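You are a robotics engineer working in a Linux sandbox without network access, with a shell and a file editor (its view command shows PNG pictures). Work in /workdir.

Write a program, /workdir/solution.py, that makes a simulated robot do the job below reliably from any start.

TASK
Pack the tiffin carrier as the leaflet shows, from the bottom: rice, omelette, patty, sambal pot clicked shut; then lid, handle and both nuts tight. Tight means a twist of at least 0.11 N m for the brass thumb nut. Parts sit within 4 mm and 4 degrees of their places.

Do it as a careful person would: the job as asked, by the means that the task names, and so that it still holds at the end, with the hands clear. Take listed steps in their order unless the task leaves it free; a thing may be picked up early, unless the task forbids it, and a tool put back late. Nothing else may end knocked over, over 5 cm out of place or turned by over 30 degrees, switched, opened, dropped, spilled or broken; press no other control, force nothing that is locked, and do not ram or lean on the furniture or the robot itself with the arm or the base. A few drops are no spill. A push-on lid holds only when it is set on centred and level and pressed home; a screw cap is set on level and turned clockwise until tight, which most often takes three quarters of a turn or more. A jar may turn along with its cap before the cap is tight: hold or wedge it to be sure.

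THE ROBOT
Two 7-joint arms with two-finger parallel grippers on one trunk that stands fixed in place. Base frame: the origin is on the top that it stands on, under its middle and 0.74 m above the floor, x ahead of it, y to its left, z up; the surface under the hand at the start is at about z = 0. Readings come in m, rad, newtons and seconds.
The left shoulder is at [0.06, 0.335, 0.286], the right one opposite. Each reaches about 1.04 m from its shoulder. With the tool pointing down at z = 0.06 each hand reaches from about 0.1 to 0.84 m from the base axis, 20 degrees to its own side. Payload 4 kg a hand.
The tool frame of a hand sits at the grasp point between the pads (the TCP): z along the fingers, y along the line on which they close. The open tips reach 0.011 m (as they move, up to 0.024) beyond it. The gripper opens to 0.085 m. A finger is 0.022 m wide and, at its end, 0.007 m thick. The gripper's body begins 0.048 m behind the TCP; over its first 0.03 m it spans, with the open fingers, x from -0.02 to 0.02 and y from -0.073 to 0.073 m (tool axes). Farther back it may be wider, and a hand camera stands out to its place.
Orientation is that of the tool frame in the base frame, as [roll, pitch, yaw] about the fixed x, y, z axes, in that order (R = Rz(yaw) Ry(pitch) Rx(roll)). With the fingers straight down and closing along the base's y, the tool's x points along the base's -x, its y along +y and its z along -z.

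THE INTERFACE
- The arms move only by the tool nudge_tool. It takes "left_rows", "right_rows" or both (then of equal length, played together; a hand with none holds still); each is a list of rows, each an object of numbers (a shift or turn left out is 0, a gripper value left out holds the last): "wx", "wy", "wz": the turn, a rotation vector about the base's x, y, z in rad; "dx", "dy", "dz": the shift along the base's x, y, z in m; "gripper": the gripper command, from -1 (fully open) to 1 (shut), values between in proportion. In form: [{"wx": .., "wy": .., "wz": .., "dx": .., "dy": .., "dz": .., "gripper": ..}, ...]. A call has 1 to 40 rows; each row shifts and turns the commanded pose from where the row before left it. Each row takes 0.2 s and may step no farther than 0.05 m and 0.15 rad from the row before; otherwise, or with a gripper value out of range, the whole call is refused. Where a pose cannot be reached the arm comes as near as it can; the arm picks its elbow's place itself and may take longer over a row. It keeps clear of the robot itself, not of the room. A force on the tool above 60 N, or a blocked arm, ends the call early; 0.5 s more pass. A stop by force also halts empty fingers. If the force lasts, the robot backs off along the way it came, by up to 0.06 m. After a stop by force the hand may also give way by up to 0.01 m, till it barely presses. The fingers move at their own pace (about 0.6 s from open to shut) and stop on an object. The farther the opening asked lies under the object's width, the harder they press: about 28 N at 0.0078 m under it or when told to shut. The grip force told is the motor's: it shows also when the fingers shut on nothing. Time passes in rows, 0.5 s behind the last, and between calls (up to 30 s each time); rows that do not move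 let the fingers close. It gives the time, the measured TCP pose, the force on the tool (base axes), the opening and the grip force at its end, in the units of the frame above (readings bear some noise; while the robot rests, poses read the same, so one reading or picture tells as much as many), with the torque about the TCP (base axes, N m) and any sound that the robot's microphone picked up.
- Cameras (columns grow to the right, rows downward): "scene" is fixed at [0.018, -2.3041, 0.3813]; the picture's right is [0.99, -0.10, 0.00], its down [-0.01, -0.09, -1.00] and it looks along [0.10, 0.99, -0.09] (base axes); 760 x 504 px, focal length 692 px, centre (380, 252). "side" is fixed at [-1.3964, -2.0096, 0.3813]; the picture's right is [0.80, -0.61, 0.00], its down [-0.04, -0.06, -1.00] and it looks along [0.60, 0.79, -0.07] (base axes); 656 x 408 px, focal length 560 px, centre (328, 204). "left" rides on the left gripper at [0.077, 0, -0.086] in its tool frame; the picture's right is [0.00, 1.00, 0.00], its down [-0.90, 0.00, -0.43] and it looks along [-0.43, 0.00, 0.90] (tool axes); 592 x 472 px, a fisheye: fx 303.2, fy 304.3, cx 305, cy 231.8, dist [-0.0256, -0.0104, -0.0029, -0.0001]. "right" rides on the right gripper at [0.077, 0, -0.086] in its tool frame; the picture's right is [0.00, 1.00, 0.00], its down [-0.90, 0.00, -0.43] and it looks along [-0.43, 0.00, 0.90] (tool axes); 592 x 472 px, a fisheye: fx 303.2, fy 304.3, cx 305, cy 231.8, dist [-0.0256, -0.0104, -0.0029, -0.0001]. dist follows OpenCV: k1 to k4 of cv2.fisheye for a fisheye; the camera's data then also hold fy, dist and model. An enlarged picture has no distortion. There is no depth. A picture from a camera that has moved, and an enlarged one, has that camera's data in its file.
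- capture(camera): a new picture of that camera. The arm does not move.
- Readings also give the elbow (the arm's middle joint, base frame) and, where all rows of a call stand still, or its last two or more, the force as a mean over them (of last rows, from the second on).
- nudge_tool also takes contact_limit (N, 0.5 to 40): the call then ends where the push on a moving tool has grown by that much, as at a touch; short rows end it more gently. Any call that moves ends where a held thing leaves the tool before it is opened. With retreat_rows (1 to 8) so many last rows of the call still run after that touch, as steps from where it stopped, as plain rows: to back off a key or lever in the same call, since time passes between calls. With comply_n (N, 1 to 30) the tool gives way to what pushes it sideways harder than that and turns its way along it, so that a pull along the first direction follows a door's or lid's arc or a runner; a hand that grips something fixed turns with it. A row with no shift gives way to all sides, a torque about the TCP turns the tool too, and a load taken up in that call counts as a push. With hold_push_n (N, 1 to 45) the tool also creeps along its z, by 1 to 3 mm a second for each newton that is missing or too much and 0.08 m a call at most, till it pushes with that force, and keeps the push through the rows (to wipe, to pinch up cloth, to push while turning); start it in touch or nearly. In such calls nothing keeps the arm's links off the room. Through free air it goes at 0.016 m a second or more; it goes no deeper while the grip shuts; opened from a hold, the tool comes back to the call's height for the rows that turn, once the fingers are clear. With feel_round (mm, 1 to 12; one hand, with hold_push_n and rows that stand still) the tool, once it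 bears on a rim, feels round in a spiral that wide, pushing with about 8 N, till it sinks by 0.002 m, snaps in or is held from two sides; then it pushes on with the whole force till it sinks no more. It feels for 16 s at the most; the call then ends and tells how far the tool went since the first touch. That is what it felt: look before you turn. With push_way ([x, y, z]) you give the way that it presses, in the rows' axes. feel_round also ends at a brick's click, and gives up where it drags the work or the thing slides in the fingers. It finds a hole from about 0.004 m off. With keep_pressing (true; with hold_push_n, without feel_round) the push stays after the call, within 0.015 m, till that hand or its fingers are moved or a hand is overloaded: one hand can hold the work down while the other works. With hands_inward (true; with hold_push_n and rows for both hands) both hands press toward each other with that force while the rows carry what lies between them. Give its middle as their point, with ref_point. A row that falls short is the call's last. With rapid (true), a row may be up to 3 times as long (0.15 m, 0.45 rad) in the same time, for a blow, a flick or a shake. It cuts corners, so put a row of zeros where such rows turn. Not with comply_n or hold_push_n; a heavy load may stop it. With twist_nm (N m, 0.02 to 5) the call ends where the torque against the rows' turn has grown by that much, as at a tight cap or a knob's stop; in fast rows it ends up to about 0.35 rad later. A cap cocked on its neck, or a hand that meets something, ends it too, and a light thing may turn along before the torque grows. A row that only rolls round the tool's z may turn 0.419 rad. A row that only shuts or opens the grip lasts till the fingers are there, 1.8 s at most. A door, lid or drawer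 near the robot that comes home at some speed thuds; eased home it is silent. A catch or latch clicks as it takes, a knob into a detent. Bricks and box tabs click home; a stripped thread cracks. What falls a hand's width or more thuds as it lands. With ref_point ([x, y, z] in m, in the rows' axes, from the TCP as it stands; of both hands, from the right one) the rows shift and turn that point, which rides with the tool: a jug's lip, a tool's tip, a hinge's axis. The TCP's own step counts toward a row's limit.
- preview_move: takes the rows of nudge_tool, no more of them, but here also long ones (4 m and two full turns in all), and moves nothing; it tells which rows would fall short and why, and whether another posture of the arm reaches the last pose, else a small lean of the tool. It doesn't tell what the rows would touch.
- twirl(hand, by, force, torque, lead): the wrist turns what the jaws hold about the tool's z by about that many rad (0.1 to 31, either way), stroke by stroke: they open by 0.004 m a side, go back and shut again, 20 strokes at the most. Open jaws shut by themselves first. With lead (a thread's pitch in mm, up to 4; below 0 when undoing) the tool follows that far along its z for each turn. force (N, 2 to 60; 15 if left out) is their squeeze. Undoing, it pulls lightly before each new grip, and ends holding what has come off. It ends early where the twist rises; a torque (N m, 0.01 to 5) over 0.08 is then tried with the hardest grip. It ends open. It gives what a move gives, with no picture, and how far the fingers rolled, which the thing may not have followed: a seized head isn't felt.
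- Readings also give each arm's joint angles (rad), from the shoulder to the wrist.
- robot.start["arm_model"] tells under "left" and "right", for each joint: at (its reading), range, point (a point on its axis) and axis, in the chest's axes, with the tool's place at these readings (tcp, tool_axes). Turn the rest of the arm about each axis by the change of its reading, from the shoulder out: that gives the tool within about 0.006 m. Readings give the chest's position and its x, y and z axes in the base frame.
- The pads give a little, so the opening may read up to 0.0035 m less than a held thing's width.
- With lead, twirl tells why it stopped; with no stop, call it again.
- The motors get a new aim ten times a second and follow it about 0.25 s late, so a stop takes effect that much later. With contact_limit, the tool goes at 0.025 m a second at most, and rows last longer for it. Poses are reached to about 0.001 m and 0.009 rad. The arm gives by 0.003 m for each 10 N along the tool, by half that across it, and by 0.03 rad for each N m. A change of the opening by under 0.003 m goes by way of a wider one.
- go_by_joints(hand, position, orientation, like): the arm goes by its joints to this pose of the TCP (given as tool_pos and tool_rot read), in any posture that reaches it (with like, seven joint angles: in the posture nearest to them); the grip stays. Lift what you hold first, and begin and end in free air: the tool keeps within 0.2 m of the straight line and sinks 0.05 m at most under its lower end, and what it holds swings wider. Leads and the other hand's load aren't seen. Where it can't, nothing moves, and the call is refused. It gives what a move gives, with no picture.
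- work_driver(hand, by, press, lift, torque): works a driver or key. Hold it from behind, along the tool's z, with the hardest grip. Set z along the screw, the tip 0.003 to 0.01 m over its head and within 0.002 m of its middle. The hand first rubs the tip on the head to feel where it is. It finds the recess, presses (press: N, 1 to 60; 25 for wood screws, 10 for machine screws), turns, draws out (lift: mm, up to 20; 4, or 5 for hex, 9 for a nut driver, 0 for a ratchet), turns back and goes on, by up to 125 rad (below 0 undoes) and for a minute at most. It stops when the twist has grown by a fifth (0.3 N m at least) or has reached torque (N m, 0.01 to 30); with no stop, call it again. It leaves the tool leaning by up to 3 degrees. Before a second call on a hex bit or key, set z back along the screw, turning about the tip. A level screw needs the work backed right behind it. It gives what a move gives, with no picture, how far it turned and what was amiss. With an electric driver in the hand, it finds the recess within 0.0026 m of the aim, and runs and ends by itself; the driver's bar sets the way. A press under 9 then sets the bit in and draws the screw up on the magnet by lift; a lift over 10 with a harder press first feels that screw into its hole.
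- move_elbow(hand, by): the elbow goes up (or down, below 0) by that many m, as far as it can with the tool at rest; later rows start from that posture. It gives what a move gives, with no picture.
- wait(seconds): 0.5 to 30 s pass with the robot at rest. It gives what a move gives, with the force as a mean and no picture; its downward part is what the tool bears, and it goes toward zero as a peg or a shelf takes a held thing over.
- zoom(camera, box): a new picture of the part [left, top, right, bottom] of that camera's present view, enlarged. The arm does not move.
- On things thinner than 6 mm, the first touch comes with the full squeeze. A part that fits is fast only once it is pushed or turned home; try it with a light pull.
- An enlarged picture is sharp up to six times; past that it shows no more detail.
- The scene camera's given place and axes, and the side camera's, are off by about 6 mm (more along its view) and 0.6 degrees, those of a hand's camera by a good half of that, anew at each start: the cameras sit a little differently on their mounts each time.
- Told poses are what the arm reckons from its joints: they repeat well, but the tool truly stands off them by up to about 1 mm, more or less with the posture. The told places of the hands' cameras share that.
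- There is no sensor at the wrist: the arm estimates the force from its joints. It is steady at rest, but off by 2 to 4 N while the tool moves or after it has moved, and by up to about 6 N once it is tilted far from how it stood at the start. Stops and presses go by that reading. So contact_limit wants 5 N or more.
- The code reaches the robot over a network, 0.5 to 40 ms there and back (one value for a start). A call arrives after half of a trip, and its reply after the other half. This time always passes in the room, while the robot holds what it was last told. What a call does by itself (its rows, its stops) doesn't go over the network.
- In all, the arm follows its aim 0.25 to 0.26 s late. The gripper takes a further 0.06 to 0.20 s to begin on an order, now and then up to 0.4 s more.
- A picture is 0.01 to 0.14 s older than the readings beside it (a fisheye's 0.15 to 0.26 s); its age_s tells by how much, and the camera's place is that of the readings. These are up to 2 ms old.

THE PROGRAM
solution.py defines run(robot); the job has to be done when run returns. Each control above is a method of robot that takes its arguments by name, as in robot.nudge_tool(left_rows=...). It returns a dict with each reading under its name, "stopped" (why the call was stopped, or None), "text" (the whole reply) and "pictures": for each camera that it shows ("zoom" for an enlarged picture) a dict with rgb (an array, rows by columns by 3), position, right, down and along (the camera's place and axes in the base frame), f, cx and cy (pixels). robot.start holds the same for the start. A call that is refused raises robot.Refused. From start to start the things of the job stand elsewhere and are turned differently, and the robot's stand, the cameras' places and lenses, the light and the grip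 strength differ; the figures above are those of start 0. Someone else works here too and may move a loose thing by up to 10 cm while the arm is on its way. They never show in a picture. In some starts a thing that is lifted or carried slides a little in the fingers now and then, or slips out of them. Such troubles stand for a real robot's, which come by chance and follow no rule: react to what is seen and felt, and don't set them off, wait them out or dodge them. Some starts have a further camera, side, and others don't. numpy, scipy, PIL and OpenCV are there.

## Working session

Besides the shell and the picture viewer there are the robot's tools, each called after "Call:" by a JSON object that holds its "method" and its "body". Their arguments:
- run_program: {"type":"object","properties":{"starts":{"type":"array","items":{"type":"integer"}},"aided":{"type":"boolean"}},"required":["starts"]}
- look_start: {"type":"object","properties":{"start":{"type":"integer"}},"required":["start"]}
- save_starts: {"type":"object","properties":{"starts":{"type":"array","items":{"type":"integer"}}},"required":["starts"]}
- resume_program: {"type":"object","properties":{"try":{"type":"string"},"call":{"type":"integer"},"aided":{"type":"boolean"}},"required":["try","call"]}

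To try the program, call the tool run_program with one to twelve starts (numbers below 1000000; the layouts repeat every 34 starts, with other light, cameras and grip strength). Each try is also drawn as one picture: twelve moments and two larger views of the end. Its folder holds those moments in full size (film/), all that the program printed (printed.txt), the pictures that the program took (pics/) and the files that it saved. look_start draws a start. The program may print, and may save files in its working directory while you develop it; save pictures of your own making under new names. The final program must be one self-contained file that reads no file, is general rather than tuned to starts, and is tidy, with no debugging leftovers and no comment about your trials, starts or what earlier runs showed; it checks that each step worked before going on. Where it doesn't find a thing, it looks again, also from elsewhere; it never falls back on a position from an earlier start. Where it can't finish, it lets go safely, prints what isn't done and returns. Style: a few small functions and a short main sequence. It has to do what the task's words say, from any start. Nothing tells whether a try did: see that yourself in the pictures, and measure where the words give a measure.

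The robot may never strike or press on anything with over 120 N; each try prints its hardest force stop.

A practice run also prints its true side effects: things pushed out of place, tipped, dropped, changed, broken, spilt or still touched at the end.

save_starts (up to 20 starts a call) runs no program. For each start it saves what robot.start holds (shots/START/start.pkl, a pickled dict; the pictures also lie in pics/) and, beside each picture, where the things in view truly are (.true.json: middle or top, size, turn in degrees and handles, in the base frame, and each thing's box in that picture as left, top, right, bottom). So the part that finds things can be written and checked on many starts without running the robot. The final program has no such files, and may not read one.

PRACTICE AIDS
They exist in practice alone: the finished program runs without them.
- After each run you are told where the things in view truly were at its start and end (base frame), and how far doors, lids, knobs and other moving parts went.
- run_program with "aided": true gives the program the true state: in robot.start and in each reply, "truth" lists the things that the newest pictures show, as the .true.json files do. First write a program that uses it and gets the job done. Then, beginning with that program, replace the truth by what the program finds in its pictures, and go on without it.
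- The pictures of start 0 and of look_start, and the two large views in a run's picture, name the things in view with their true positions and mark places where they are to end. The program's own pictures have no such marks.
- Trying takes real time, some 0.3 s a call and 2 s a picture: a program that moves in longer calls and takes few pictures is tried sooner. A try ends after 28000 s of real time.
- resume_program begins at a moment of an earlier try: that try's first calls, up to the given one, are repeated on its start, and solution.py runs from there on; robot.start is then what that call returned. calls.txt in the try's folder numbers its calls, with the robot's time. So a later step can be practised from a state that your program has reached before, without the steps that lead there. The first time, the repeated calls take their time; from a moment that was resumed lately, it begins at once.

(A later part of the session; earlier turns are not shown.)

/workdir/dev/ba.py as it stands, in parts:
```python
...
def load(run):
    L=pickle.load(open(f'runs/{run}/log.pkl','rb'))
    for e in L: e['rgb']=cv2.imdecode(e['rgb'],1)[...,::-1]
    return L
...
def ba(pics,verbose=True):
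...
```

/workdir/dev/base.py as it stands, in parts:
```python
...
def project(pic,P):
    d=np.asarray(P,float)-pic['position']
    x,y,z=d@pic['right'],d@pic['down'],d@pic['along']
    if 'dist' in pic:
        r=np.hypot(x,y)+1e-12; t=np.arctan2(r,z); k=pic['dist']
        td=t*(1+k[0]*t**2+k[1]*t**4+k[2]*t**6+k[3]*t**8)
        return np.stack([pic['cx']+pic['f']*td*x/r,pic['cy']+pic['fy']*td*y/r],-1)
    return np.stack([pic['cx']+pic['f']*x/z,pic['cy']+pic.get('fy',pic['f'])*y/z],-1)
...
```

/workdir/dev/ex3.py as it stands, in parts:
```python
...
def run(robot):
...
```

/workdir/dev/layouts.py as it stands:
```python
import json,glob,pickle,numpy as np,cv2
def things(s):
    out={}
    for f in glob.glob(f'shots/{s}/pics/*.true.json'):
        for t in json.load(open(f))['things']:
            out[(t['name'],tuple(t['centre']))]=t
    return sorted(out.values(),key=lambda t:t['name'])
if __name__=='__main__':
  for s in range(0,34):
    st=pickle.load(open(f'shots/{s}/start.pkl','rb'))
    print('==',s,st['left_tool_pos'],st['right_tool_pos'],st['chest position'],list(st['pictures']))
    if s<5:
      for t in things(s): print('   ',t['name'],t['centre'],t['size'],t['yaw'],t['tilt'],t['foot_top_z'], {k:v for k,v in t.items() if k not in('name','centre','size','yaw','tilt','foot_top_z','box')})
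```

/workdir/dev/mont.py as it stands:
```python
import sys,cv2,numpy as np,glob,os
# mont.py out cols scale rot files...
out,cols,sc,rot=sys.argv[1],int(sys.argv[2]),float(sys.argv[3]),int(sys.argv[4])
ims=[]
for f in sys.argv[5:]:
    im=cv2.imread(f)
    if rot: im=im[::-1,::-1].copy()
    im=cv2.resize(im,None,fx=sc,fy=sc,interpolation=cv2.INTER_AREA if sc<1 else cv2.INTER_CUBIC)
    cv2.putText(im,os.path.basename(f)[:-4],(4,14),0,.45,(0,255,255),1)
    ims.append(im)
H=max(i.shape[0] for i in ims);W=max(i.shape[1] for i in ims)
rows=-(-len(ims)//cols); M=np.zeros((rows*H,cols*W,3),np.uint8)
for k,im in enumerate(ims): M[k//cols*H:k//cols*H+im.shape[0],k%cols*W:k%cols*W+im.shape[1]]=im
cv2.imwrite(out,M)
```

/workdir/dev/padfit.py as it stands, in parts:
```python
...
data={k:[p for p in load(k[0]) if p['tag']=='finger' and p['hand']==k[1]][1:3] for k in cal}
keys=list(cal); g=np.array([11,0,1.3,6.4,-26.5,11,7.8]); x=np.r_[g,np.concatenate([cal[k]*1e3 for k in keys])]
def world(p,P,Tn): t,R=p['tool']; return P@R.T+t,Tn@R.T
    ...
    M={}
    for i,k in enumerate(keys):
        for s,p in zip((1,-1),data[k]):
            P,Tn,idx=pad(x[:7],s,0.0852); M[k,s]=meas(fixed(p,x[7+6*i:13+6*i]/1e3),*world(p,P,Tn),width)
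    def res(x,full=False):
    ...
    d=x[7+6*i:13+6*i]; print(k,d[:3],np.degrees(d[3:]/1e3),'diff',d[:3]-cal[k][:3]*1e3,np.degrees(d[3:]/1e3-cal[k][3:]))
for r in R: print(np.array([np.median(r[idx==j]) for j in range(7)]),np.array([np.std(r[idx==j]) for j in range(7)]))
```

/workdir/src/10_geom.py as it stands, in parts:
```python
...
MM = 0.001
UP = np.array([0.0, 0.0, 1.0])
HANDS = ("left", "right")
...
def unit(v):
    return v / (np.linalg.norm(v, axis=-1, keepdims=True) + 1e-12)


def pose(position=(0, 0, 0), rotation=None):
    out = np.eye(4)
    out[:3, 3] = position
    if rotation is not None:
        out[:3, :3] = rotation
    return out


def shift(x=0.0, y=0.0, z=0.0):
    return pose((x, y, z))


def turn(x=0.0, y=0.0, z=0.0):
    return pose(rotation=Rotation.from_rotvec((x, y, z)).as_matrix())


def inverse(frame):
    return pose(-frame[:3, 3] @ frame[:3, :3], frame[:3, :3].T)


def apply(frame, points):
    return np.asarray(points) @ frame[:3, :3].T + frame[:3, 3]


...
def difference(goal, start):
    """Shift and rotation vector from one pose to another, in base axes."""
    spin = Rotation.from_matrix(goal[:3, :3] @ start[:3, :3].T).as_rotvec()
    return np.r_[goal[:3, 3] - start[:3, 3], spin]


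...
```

Call:
{"method": "run_program", "body": {"starts": [27], "aided": true}}

```text
start 27: the program crashed; ended at 198 s after 82 calls; force stops 0; side effects: none; picture: runs/005_start27/film.png
truly, at the start (base frame, m): tiffin frame middle [0.349, 0.212, 0.119], turned 165.0 degrees; enamel tin middle [0.258, 0.412, 0.031], turned -90.0 degrees; enamel tin middle [0.434, 0.42, 0.031], turned 77.0 degrees; enamel tin middle [0.165, 0.009, 0.029], turned 52.0 degrees; enamel tin middle [0.413, 0.012, 0.031], turned -90.0 degrees; rice mound middle [0.106, 0.505, 0.016], turned -123.0 degrees; spring onion omelette middle [0.354, 0.645, 0.017], turned 121.0 degrees; potato patty middle [0.345, -0.286, 0.011], turned 26.0 degrees; sambal pot middle [0.317, -0.177, 0.02], turned 72.0 degrees; enamel lid middle [0.494, 0.619, 0.02], turned -97.0 degrees; carrying handle middle [0.487, 0.238, 0.032], turned -79.0 degrees; sambal pot lid middle [0.452, -0.172, 0.014], turned 141.0 degrees; brass thumb nut middle [0.225, -0.232, 0.016], turned 29.0 degrees; brass thumb nut middle [0.32, -0.037, 0.016], turned -34.0 degrees; beige prep board middle [0.338, 0.212, 0.004], turned -90.0 degrees; tiffin leaflet middle [0.627, 0.258, 0.133], turned -89.0 degrees
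truly, at the end (base frame, m): tiffin frame middle [0.349, 0.212, 0.119], turned 165.0 degrees; enamel tin middle [0.258, 0.412, 0.031], turned -90.0 degrees; enamel tin middle [0.434, 0.42, 0.031], turned 77.0 degrees; enamel tin middle [0.165, 0.009, 0.029], turned 52.0 degrees; enamel tin middle [0.413, 0.012, 0.031], turned -90.0 degrees; rice mound middle [0.106, 0.505, 0.016], turned -123.0 degrees; spring onion omelette middle [0.354, 0.645, 0.017], turned 121.0 degrees; potato patty middle [0.345, -0.286, 0.011], turned 26.0 degrees; sambal pot middle [0.317, -0.177, 0.02], turned 72.0 degrees; enamel lid middle [0.494, 0.619, 0.02], turned -97.0 degrees; carrying handle middle [0.487, 0.238, 0.032], turned -79.0 degrees; sambal pot lid middle [0.452, -0.172, 0.014], turned 141.0 degrees; brass thumb nut middle [0.225, -0.232, 0.016], turned 29.0 degrees; brass thumb nut middle [0.32, -0.037, 0.016], turned -34.0 degrees; gas knob middle [0.203, -0.207, -0.239], turned -90.0 degrees; orange t-shirt middle [0.284, -0.642, 0.01], its own corners (two of the hem, then the upper outer ends) [[0.492, -0.809, 0.002], [0.489, -0.501, 0.014], [0.261, -0.527, 0.012], [0.259, -0.774, 0.004]], the middle of its top edge [0.083, -0.627, 0.013], 63% lying open
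Traceback (most recent call last):
  File "solution.py", line 193, in run
    look(h,get(n),half,dist=.08)
    ~~~~^^^^^^^^^^^^^^^^^^^^^^^^
  File "solution.py", line 188, in look
    joints(h,G); b.call('wait',seconds=.5); e.zoom(h,c,half,t['name'])
    ~~~~~~^^^^^
  File "solution.py", line 159, in joints
    r=b.call('go_by_joints',hand=h,position=G[:3,3].tolist(),orientation=Rotation.from_matrix(G[:3,:3]).as_euler('xyz').tolist(),like=q.tolist())
  File "solution.py", line 12, in call
    r=getattr(s.r,name)(**k)
Refused: it found no way there; nothing moved
```

```bash
cd /workdir; python3 - <<'E'
import sys,re; sys.path.insert(0,'dev')
src=open('dev/padfit.py').read()
pre='''
a=np.arcsin(.4308); M0=np.array([[0,1,0],[-np.cos(a),0,-np.sin(a)],[-np.sin(a),0,np.cos(a)]]).T
def rigid(p):
    t,R=p['tool']; q=dict(p); q['position']=t+R@[.0767,0,-.0857]; q['right'],q['down'],q['along']=(R@M0).T; return q
calb={k:ba([rigid(p) for p in load(k[0]) if p['hand']==k[1] and p['tag']=='cal' and 'dist' not in p],False)[:6] for k in cal}
data={k:[rigid(p) for p in v] for k,v in data.items()}
'''
src=src.replace("keys=list(cal);",pre+"keys=list(cal);").replace("for r in R:","for i,k in enumerate(keys):\n    d=x[7+6*i:13+6*i]; print('tool-based',d[:3]-calb[k][:3]*1e3,np.degrees(d[3:]/1e3-calb[k][3:]))\nfor r in []:")
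exec(src)
E
ls runs/005_start27/pics | head -12; python3 dev/mont.py dev/a.png 2 0.8 0 $(ls runs/005_start27/pics/*zoom.png | head -2)
```

```text
[ 10.909  -0.155   1.432   6.465 -25.921  11.296   8.038]
('004_start4', 'left') [-3.838  2.184  2.95 ] [ 0.354 -0.154  0.047] diff [-0.121 -0.62  -0.041] [-0.054  0.003 -0.057]
('004_start4', 'right') [ 0.1   -0.668 -0.913] [-0.055 -0.022  0.124] diff [ 0.372  0.119 -1.714] [-0.026 -0.048  0.09 ]
('004_start13', 'left') [0.423 1.223 9.623] [0.007 0.042 0.175] diff [-0.449  0.586  0.184] [0.085 0.006 0.082]
('004_start13', 'right') [-0.272  2.359  5.273] [ 0.039  0.304 -0.156] diff [-0.046 -0.173  0.591] [ 0.007  0.038 -0.067]
('004_start19', 'left') [-0.653  2.566  1.028] [-0.228  0.28  -0.006] diff [-1.826 -0.411 -0.685] [ 0.028  0.298 -0.261]
('004_start19', 'right') [ 1.551  0.719 -3.166] [ 0.002  0.383 -0.154] diff [-0.035  0.003  0.066] [0.006 0.002 0.14 ]
tool-based [ 0.552 -0.395  0.247] [-0.054  0.018 -0.082]
tool-based [-0.213  0.08   0.174] [-0.008  0.048  0.065]
tool-based [-0.528  1.237  2.375] [ 0.27  -0.116  0.344]
tool-based [ 0.04  -0.484  0.13 ] [-0.082  0.058 -0.091]
tool-based [-0.012 -0.127 -0.9  ] [-0.039  0.056 -0.056]
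tool-based [ 0.201 -0.29  -0.021] [-0.065 -0.024  0.033]
000_left.json
000_left.png
000_right.json
000_right.png
000_scene.json
000_scene.png
000_side.json
000_side.png
004_zoom.json
004_zoom.png
007_zoom.json
007_zoom.png
```

View /workdir/dev/a.png

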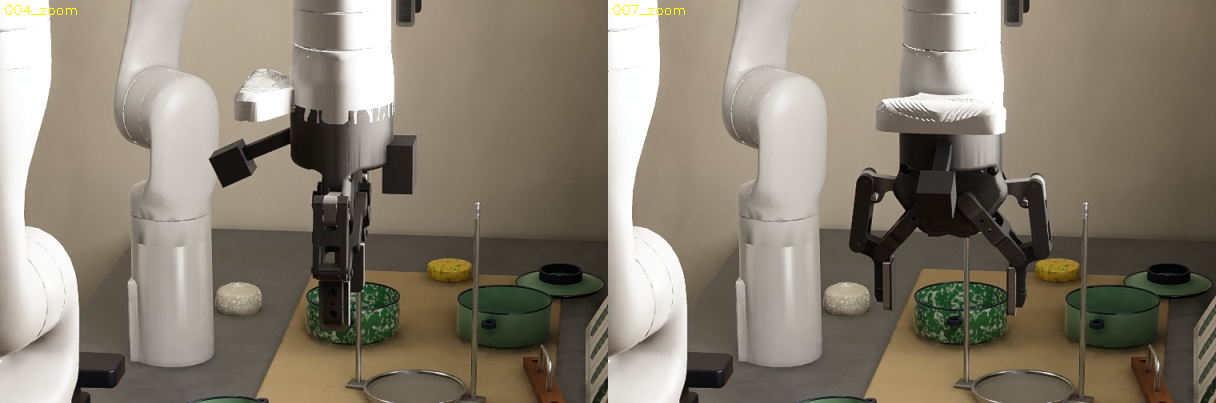

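```bash
cd /workdir; cat > dev/reach.py <<'E'
import sys; sys.path.insert(0,'dev')
from ba import *
from layouts import things
S={'L':np.array([.06,.335]),'R':np.array([.06,-.335])}
def ok(h,p,z): 
    r=np.linalg.norm(p-S[h]); d=np.hypot(r,z+.31-.286); return .252<d<.715
for s in range(34):
    T=[t for t in things(s) if 'size' in t]; F=[t for t in T if 'frame' in t['name']][0]; f=np.array(F['centre'][:2]); a=np.radians(F['yaw']); u=np.array([np.cos(a),np.sin(a)])
    out=[]
    for t in T:
        n=t['name']; c=np.array(t['centre'][:2])
        if 'board' in n or 'leaf' in n or 'frame' in n: continue
        offs=[np.zeros(2)]; pl=[np.zeros(2)]; zlow={'rice mound':.03,'spring onion omelette':.07,'potato patty':.11}.get(n,.15)
        if 'tin' in n:
            b=np.radians(t['yaw']); v=np.array([-np.sin(b),np.cos(b)])*.054; offs=[v,-v]; pl=[np.array([-u[1],u[0]])*.054*k for k in(1,-1)]; zlow=.05
        if 'nut' in n: pl=[u*.066,-u*.066]
        pick=[h for h in'LR' if any(ok(h,c+o,.02) and ok(h,c+o,.10) for o in offs)]
        place=[h for h in'LR' if (all if 'nut' in n else any)(ok(h,f+o,zlow) and ok(h,f+o,.29) for o in pl)]
        if not set(pick)&set(place): out.append(f"{n.split()[-1]}{tuple(c.tolist())} pick{pick} place{place} rL{np.linalg.norm(c-S['L']):.2f} rR{np.linalg.norm(c-S['R']):.2f} tilt{t['tilt']}")
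        elif 'nut' in n and t['tilt']: out.append(f"nut tilt {t['tilt']}")
    if out: print(s,f,*out,sep=' | ')
# room: ortho view
st=pickle.load(open('shots/17/start.pkl','rb')); ims=[]
for s in (17,15):
  st=pickle.load(open(f'shots/{s}/start.pkl','rb'))
  p=st['pictures']['left']; X,Y=np.meshgrid(np.arange(1.1,0,-.0025),np.arange(1.2,-.4,-.0025),indexing='ij')
  uv=project(p,np.stack([X,Y,0*X],-1)).astype(np.float32); im=cv2.remap(p['rgb'],uv[...,0],uv[...,1],1)[...,::-1].copy()
  for y in np.arange(0,1.2,.1): cv2.putText(im,f'{y:.1f}',(int((1.2-y)/.0025)-10,430),0,.35,(0,255,255)); cv2.line(im,(int((1.2-y)/.0025),0),(int((1.2-y)/.0025),420),(0,160,160))
  for x in np.arange(0.2,1.1,.2): cv2.putText(im,f'{x:.1f}',(0,int((1.1-x)/.0025)),0,.35,(0,255,255))
  ims.append(im)
cv2.imwrite('dev/a.png',np.hstack(ims))
E
python3 dev/reach.py
```

```text
0 | [0.269 0.201] | nut tilt 50 | tin(0.218, 0.391) pick[] place['L', 'R'] rL0.17 rR0.74 tilt0
1 | [0.279 0.22 ] | tin(0.204, 0.47) pick[] place['L', 'R'] rL0.20 rR0.82 tilt0
2 | [0.353 0.087] | mound(0.195, 0.468) pick[] place['L', 'R'] rL0.19 rR0.81 tilt0
3 | [0.323 0.112] | nut(0.192, -0.394) pick[] place['L', 'R'] rL0.74 rR0.14 tilt0
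4 | [0.247 0.039] | patty(0.173, -0.39) pick[] place['L', 'R'] rL0.73 rR0.13 tilt20 | mound(0.16, 0.364) pick[] place['L', 'R'] rL0.10 rR0.71 tilt11 | omelette(0.16, 0.529) pick[] place['L', 'R'] rL0.22 rR0.87 tilt0
5 | [0.342 0.029] | patty(0.184, -0.4) pick[] place['L', 'R'] rL0.75 rR0.14 tilt0 | mound(0.202, 0.409) pick[] place['L', 'R'] rL0.16 rR0.76 tilt0
6 | [0.307 0.025] | patty(0.161, -0.408) pick[] place['L', 'R'] rL0.75 rR0.12 tilt12 | mound(0.207, 0.387) pick[] place['L', 'R'] rL0.16 rR0.74 tilt0
7 | [ 0.161 -0.061] | omelette(0.264, 0.415) pick[] place['L', 'R'] rL0.22 rR0.78 tilt14
8 | [ 0.247 -0.004] | omelette(0.227, 0.386) pick[] place['L', 'R'] rL0.17 rR0.74 tilt0
9 | [0.323 0.012] | nut tilt 90 | lid(0.207, -0.452) pick[] place['L', 'R'] rL0.80 rR0.19 tilt13 | omelette(0.267, 0.459) pick[] place['L', 'R'] rL0.24 rR0.82 tilt0
10 | [ 0.313 -0.075] | nut(0.282, -0.384) pick[] place['L', 'R'] rL0.75 rR0.23 tilt0 | patty(0.18, -0.466) pick[] place['L', 'R'] rL0.81 rR0.18 tilt0 | omelette(0.247, 0.345) pick[] place['L', 'R'] rL0.19 rR0.71 tilt0
12 | [0.323 0.212] | tin(0.234, 0.388) pick[] place['L', 'R'] rL0.18 rR0.74 tilt0 | mound(0.041, 0.49) pick[] place['L', 'R'] rL0.16 rR0.83 tilt0
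13 | [0.28  0.066] | patty(0.156, -0.505) pick[] place['L', 'R'] rL0.85 rR0.20 tilt0 | lid(0.297, -0.364) pick[] place['L', 'R'] rL0.74 rR0.24 tilt0 | omelette(0.259, 0.392) pick[] place['L', 'R'] rL0.21 rR0.75 tilt0
14 | [0.288 0.121] | mound(0.177, 0.435) pick[] place['L', 'R'] rL0.15 rR0.78 tilt13
15 | [ 0.323 -0.188] | nut(0.226, -0.311) pick['L'] place['R'] rL0.67 rR0.17 tilt0 | pot(0.183, -0.392) pick[] place['L', 'R'] rL0.74 rR0.14 tilt0
16 | [ 0.323 -0.188] | tin(0.209, -0.379) pick[] place['L', 'R'] rL0.73 rR0.16 tilt0
17 | [ 0.25  -0.201] | nut(0.289, -0.427) pick[] place['L'] rL0.80 rR0.25 tilt0 | nut(0.35, -0.737) pick['R'] place['L'] rL1.11 rR0.50 tilt0 | mound(0.15, 0.21) pick['R'] place['L'] rL0.15 rR0.55 tilt9 | omelette(0.282, 0.315) pick['R'] place['L'] rL0.22 rR0.69 tilt0
18 | [ 0.223 -0.152] | mound(0.052, 0.219) pick['R'] place['L'] rL0.12 rR0.55 tilt0 | pot(0.118, -0.546) pick[] place['L', 'R'] rL0.88 rR0.22 tilt16
19 | [0.277 0.009] | lid(0.168, -0.47) pick[] place['L', 'R'] rL0.81 rR0.17 tilt0
20 | [0.216 0.037] | patty(0.279, -0.355) pick[] place['L', 'R'] rL0.72 rR0.22 tilt0 | mound(0.15, 0.389) pick[] place['L', 'R'] rL0.10 rR0.73 tilt10 | pot(0.153, -0.397) pick[] place['L', 'R'] rL0.74 rR0.11 tilt12
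21 | [ 0.233 -0.009] | nut tilt 11 | pot(0.227, -0.411) pick[] place['L', 'R'] rL0.76 rR0.18 tilt0 | omelette(0.211, 0.433) pick[] place['L', 'R'] rL0.18 rR0.78 tilt0
23 | [0.229 0.051] | nut(0.18, -0.372) pick[] place['L', 'R'] rL0.72 rR0.13 tilt0 | omelette(0.264, 0.427) pick[] place['L', 'R'] rL0.22 rR0.79 tilt0
24 | [0.236 0.071] | nut(0.267, -0.464) pick[] place['L', 'R'] rL0.83 rR0.24 tilt0 | lid(0.202, -0.366) pick[] place['L', 'R'] rL0.72 rR0.15 tilt0
25 | [0.301 0.166] | tin(0.183, 0.492) pick[] place['L', 'R'] rL0.20 rR0.84 tilt0
26 | [ 0.271 -0.002] | nut(0.188, -0.41) pick[] place['L', 'R'] rL0.76 rR0.15 tilt0 | lid(0.293, -0.343) pick[] place['L', 'R'] rL0.72 rR0.23 tilt0 | omelette(0.254, 0.457) pick[] place['L', 'R'] rL0.23 rR0.82 tilt0
27 | [0.349 0.212] | mound(0.106, 0.505) pick[] place['L', 'R'] rL0.18 rR0.84 tilt0
28 | [ 0.302 -0.051] | nut(0.146, -0.533) pick[] place['L', 'R'] rL0.87 rR0.22 tilt0 | lid(0.229, 0.4) pick[] place['L', 'R'] rL0.18 rR0.75 tilt0 | lid(0.245, -0.365) pick[] place['L', 'R'] rL0.72 rR0.19 tilt0
29 | [0.214 0.051] | mound(0.166, 0.406) pick[] place['L', 'R'] rL0.13 rR0.75 tilt13 | pot(0.304, -0.345) pick[] place['L', 'R'] rL0.72 rR0.24 tilt0 | lid(0.195, -0.397) pick[] place['L', 'R'] rL0.74 rR0.15 tilt13
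30 | [ 0.323 -0.088] | nut tilt 90 | lid(0.264, -0.431) pick[] place['L', 'R'] rL0.79 rR0.23 tilt0 | omelette(0.251, 0.365) pick[] place['L', 'R'] rL0.19 rR0.73 tilt19
31 | [0.373 0.115] | mound(0.145, 0.489) pick[] place['L', 'R'] rL0.18 rR0.83 tilt9
32 | [ 0.273 -0.138] | pot(0.182, -0.473) pick[] place['L', 'R'] rL0.82 rR0.18 tilt0
33 | [0.309 0.008] | nut(0.214, -0.451) pick[] place['L', 'R'] rL0.80 rR0.19 tilt46
```

View /workdir/dev/a.png

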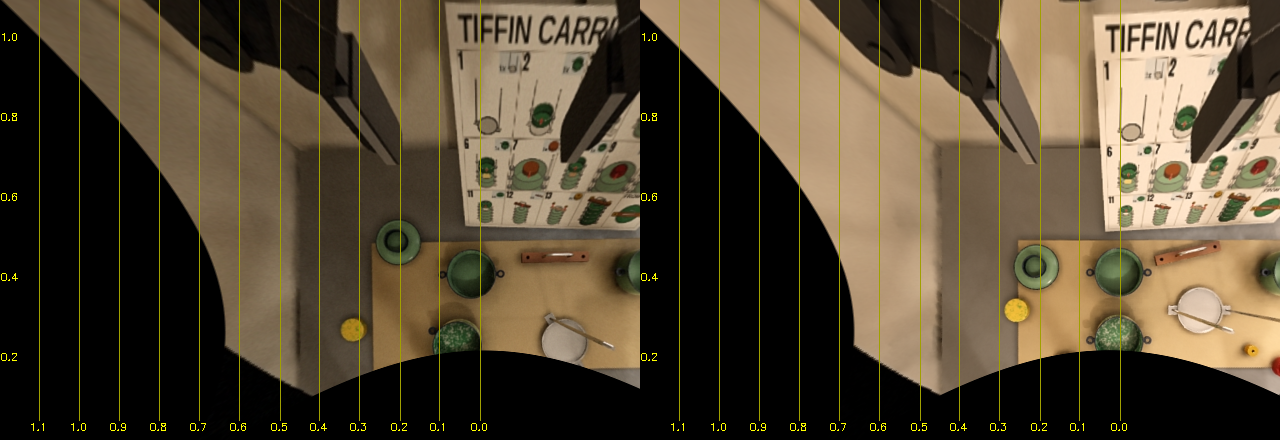

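```bash
cd /workdir; cat > src/20_hand.py <<'E'


# ---------------------------------------------------------------- the hand's shape

OPEN = 0.0852


def tip_reach(width):
    """How far the fingertips stand beyond the TCP at this opening."""
    return np.sqrt(0.0575 ** 2 - (width / 2 - 0.0057) ** 2) - 0.0329


def hand_boxes(width):
    """Fingers, links, body, camera and wrist as boxes (low, high corner) in the tool frame."""
    half, tip = width / 2 / MM, tip_reach(width) / MM
    finger = [(11, half + 7, tip), (8, half + 12.5, tip - 9), (14, half + 20, tip - 39)]
    boxes = [[(-x, half, tip - 50), (x, y, z)] for x, y, z in finger]
    boxes += [[(-x, -y, tip - 50), (x, -half, z)] for x, y, z in finger]
    span = max(half + 32, 64)
    boxes += [[(-20, -span, -100), (20, span, tip - 44)],
              [(-36, -36, -310), (36, 36, -72)],
              [(30, -13, -135), (98, 13, -86)],
              [(30, -46, -175), (78, 46, -136)]]
    return np.array(boxes) * MM
E
cat > src/30_view.py <<'E'


# ---------------------------------------------------------------- pictures and edge fitting

def to_pixels(lens, camera, points):
    """Pixel coordinates of base-frame points, for a fisheye or an enlarged picture."""
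    x, y, z = np.moveaxis(apply(inverse(camera), points), -1, 0)
    if "dist" in lens:
        radius = np.hypot(x, y) + 1e-9
        angle = np.arctan2(radius, z)
        scale = angle * np.polyval([*lens["dist"][::-1], 1], angle ** 2) / radius
    else:
        scale = 1 / np.maximum(z, 1e-3)
    return np.stack([lens["cx"] + lens["f"] * x * scale,
                     lens["cy"] + lens.get("fy", lens["f"]) * y * scale], -1)


@dataclass
class View:
    """A picture of a hand's camera, with the hand's state at that moment."""
    picture: dict
    camera: np.ndarray
    tool: np.ndarray
    width: float

    @property
    def eye(self):
        return self.camera[:3, 3]

    def colours(self, points):
        pixels = (to_pixels(self.picture, self.camera, points) - 0.5).astype(np.float32)
        flat = pixels.reshape(len(points), -1, 2)
        found = cv2.remap(self.picture["rgb"].astype(np.float32), flat, None, cv2.INTER_LINEAR,
                          borderMode=cv2.BORDER_REPLICATE)
        return found.reshape(*pixels.shape[:-1], 3)

    def shows(self, points, past_hand=True):
        """Which points are inside the picture and not hidden by the hand."""
        pixels = to_pixels(self.picture, self.camera, points)
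        size = np.array(self.picture["rgb"].shape[1::-1])
        seen = np.all((pixels > 3) & (pixels < size - 3), axis=-1)
        if "dist" in self.picture:
            seen &= unit(points - self.eye) @ self.camera[:3, 2] > 0.56
        if past_hand:
            eye = apply(inverse(self.tool), self.eye)
            ray = apply(inverse(self.tool), points) - eye + 1e-9
            for box in hand_boxes(self.width)[:8] + np.array([[-1], [1]]) * 0.7 * MM:
                near, far = (box[0] - eye) / ray, (box[1] - eye) / ray
                enter, leave = np.minimum(near, far).max(-1), np.maximum(near, far).min(-1)
                seen &= (enter > leave) | (enter > 1)
        return seen


# An outline is a function of the eye's place that returns rows of visible edge points:
# x, y, z, the edge's direction, and how far the surface bulges out to its right. All in mm.

def line(start, end, count, bulge=0.0):
    points = np.linspace(start, end, count)
    return np.c_[points, np.tile(unit(points[-1] - points[0]), (count, 1)), np.full(count, bulge)]


def circle(radius, z, count, x=0.0, bulge=0.0):
    angle = np.arange(count) * 2 * np.pi / count
    cos, sin, zero = np.cos(angle), np.sin(angle), np.zeros(count)
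    return np.c_[x + radius * cos, radius * sin, z + zero, -sin, cos, zero, bulge + zero]


def tube(edges):
    """Both sides of a wire that runs along these edge points."""
    return np.vstack([edges, edges * (1, 1, 1, -1, -1, -1, 1)])


def facing(eye, edges, slope):
    """Whether a face at a circle, its normal this many degrees above level, is turned to the eye."""
    outward = np.cross(edges[:, 3:6], UP)
    normal = outward * np.cos(np.radians(slope)) + UP * np.sin(np.radians(slope))
    return np.sum(normal * (eye - edges[:, :3]), axis=1) > 0


def corner(eye, edges, low, high):
    """The part of a circle that shows as an edge, between faces of these two slopes."""
    below, above = facing(eye, edges, low), facing(eye, edges, high)
    edges[below & ~above, 3:6] *= -1
    return edges[(below ^ above) | (below & above & (edges[:, 6] == 0))]


def flanks(eye, radius, bottom, top, count, x=0.0):
    """The two outline lines of an upright cylinder."""
    distance = np.hypot(eye[0] - x, eye[1])
    if distance < 1.2 * radius:
        return np.zeros((0, 7))
    toward, half = np.arctan2(eye[1], eye[0] - x), np.arccos(radius / distance)
    rows = []
    for angle, ends in ((toward + half, (bottom, top)), (toward - half, (top, bottom))):
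        foot = (x + radius * np.cos(angle), radius * np.sin(angle))
        rows.append(line((*foot, ends[0]), (*foot, ends[1]), count))
    return np.vstack(rows)


def not_behind(eye, edges, radius, bottom, top):
    """Drops edge points that an upright cylinder round the origin hides."""
    along = edges[:, None, :3] + np.linspace(0.005, 0.7, 60)[:, None] * (eye - edges[:, None, :3])
    inside = (np.hypot(along[..., 0], along[..., 1]) < radius) & (along[..., 2] > bottom) & (along[..., 2] < top)
    return edges[~inside.any(axis=1)]


def edge_offsets(view, outline, place, reach, past_hand):
    """Outline points, their normals, and the offset and strength of the nearest edge in the picture."""
    edges = outline(apply(inverse(place), view.eye) / MM)
    points, along = apply(place, edges[:, :3] * MM), edges[:, 3:6] @ place[:3, :3].T
    normal = unit(np.cross(points - view.eye, along))
    points = points + edges[:, 6:] * MM * normal
    seen = view.shows(points, past_hand)
    points, along, normal = points[seen], along[seen], normal[seen]
    if not len(points):
        return np.zeros((0, 8))
    pixel = np.linalg.norm(points - view.eye, axis=1).mean() / view.picture["f"]
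    step = max(reach / 12, pixel / 2)
    offsets = np.arange(-28, 29) * step
    grid = (points[:, None, None] + offsets[:, None, None] * normal[:, None, None]
            + np.array([-3, 0, 3])[:, None] * step * along[:, None, None])
    profile = np.log(view.colours(grid).mean(axis=2) + 20)
    slope = np.linalg.norm(gaussian_filter1d(profile, 1.6, axis=1, order=1, mode="nearest"), axis=2) * 4
    left, mid, right = slope[:, :-2], slope[:, 1:-1], slope[:, 2:]
    merit = np.sqrt(mid) * np.exp(-0.5 * (offsets[1:-1] / reach) ** 2) * ((mid >= left) & (mid > right))
    best = np.arange(len(points)), merit.argmax(axis=1)
    vertex = 0.5 * (left - right)[best] / np.minimum((left - 2 * mid + right)[best], -1e-9)
    offset = offsets[1:-1][best[1]] + step * np.clip(vertex, -1, 1)
    return np.c_[points, normal, offset, mid[best] ** 2 / (mid[best] ** 2 + 0.06 ** 2)]


def fit(views, outline, guess, slack, reaches, past_hand=True):
    """Moves an outline onto the edges in the views; returns its pose and the share of it that is borne out.

    slack is how far the guess may be off (mm and degrees, own axes); reaches are the search widths in mm.
    """
    place, slack = guess, np.array(slack) * np.repeat([MM, np.pi / 180], 3) + 1e-7
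    for reach in np.array(reaches) * MM:
        found = np.vstack([edge_offsets(view, outline, place, reach, past_hand) for view in views])
        if len(found) < 8:
            return guess, 0.0
        points, normal = apply(inverse(place), found[:, :3]), found[:, 3:6] @ place[:3, :3]
        offset, strength = found[:, 6], found[:, 7]
        jacobian, step = np.c_[normal, np.cross(points, normal)], np.zeros(6)
        prior = difference(inverse(place) @ guess, np.eye(4))
        for spread in np.array([1.0, 0.7, 0.5, 0.35, 0.25]) * reach:
            weight = strength / (1 + ((offset - jacobian @ step) / spread) ** 2) ** 2 / reach ** 2
            step = np.linalg.solve(jacobian.T * weight @ jacobian + np.diag(slack ** -2.0),
                                   jacobian.T * weight @ offset + prior / slack ** 2)
        place = place @ shift(*step[:3]) @ turn(*step[3:])
    return place, np.mean(strength * np.exp(-((offset - jacobian @ step) / (0.6 * reach)) ** 2))


def pad_outline(eye):
    """The edges of both open finger pads in the tool frame."""
    rows = []
    for side in (1, -1):
        face, back, outer = side * 42.45, side * 44.03, side * 49.07
        rows += [line((10.9, back, -24), (10.9, back, 4), 10), line((10.9, outer, -24), (10.9, outer, -4), 10),
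                 line((-10.9, face, -24), (-10.9, face, 4), 10), line((-7, face, 11.3), (7, face, 11.3), 6),
                 line((-9, face, -25.92), (9, face, -25.92), 6)]
        rows += [line((10.9, back + side, z), (10.9, outer - side, z), 6) for z in (-25.92, 8.04)]
    return np.vstack(rows)
E
cat > dev/geo1.py <<'E'
import sys,json,glob,pickle; sys.path.insert(0,'dev')
exec(''.join(open(f).read() for f in sorted(glob.glob('src/[123]0*.py'))))
np.set_printoptions(precision=2,suppress=True,linewidth=200)
a_=np.arcsin(.4308); MOUNT=pose((.0767,0,-.0857),np.array([[0,1,0],[-np.cos(a_),0,-np.sin(a_)],[-np.sin(a_),0,np.cos(a_)]]).T)
def told(p): return pose(p['position'],Rotation.from_matrix(np.stack([p['right'],p['down'],p['along']],1)).as_matrix())
def loadpic(f):
    p={k:np.array(v) if isinstance(v,list) else v for k,v in json.load(open(f+'.json')).items()}; p['rgb']=cv2.imread(f+'.png')[...,::-1].copy(); return p
def calib(pics):
    V=[View(p,MOUNT,np.eye(4),OPEN) for p in pics]; c=MOUNT[:3,:3]
    res=[fit(V,pad_outline,pose(c@np.array(d)*MM),(6,6,6,.3,.3,.3),(3,2,1.5,1,.6,.4,.3,.3),False) for d in itertools.product((-4,0,4),(-4,0,4),(-5,5))]
    T,s=max(res,key=lambda r:r[1]); return inverse(T)@MOUNT,s,sum(r[1]>s-.02 for r in res)
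def draw(view,outline,place,im=None,col=(255,0,255),sc=1):
    if im is None: im=cv2.resize(view.picture['rgb'][...,::-1],None,fx=sc,fy=sc,interpolation=cv2.INTER_CUBIC)
    e=outline(apply(inverse(place),view.eye)/MM); P=apply(place,e[:,:3]*MM); al=e[:,3:6]@place[:3,:3].T
    P=P+e[:,6:]*MM*unit(np.cross(P-view.eye,al)); ok=view.shows(P,outline is not pad_outline)
    for (u,v),o in zip((to_pixels(view.picture,view.camera,P)*sc-.5).clip(-9999,9999),ok):
        if o: cv2.circle(im,(int(u*16),int(v*16)),16,col,-1,cv2.LINE_AA,4)
    return im
if __name__=='__main__':
    from ba import load
    for run in('004_start4','004_start13','004_start19'):
        L=load(run)
        for h in HANDS:
            F=[p for p in L if p['tag']=='finger' and p['hand']==h]; st=pickle.load(open(f"shots/{run.split('start')[1]}/start.pkl",'rb'))
            for name,pics in(('zoom',F[1:3]),('wide',F[:1]),('start',[st['pictures'][h]])):
                M,s,n=calib(pics); D=inverse(MOUNT)@M; d=difference(D,np.eye(4)); print(run,h,name,d[:3]*1e3,np.degrees(d[3:]),round(s,2),n)
E
time python3 dev/geo1.py
```

```text
004_start4 left zoom [-4.07  1.88  3.1 ] [ 0.16 -0.05  0.02] 0.93 2
004_start4 left wide [-4.16  1.77  3.68] [0.01 0.02 0.01] 0.66 2
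004_start4 left start [-4.17  1.73  3.65] [-0.03 -0.01 -0.02] 0.56 2
004_start4 right zoom [ 0.03 -0.61 -0.91] [-0.03  0.01  0.11] 0.98 3
004_start4 right wide [ 0.04 -0.5  -0.35] [0.   0.02 0.11] 0.64 4
004_start4 right start [-0.12 -0.64 -0.6 ] [-0.06  0.07  0.02] 0.7 2
004_start13 left zoom [0.39 1.22 9.65] [-0.    0.05  0.16] 0.96 2
004_start13 left wide [ 0.43  1.23 10.02] [-0.06  0.07  0.19] 0.72 2
004_start13 left start [0.51 1.29 9.98] [0.   0.04 0.2 ] 0.68 1
004_start13 right zoom [0.17 2.3  5.32] [-0.01  0.11 -0.07] 0.94 2
004_start13 right wide [0.41 2.42 5.82] [ 0.05  0.04 -0.02] 0.62 3
004_start13 right start [0.53 2.33 5.75] [-0.04  0.    0.  ] 0.57 2
004_start19 left zoom [-0.31  2.71  1.  ] [-0.15  0.14  0.06] 0.96 3
004_start19 left wide [-0.05  2.84  1.33] [-0.09  0.06  0.1 ] 0.64 3
004_start19 left start [-0.05  2.81  1.39] [-0.14  0.08  0.15] 0.7 4
004_start19 right zoom [ 2.04  0.74 -3.14] [ 0.01  0.18 -0.08] 0.95 5
004_start19 right wide [ 2.35  0.85 -2.93] [ 0.02  0.06 -0.04] 0.72 4
004_start19 right start [ 2.29  0.83 -2.85] [ 0.    0.08 -0.06] 0.67 4
real	0m14.923s
user	0m14.739s
sys	0m0.204s
```

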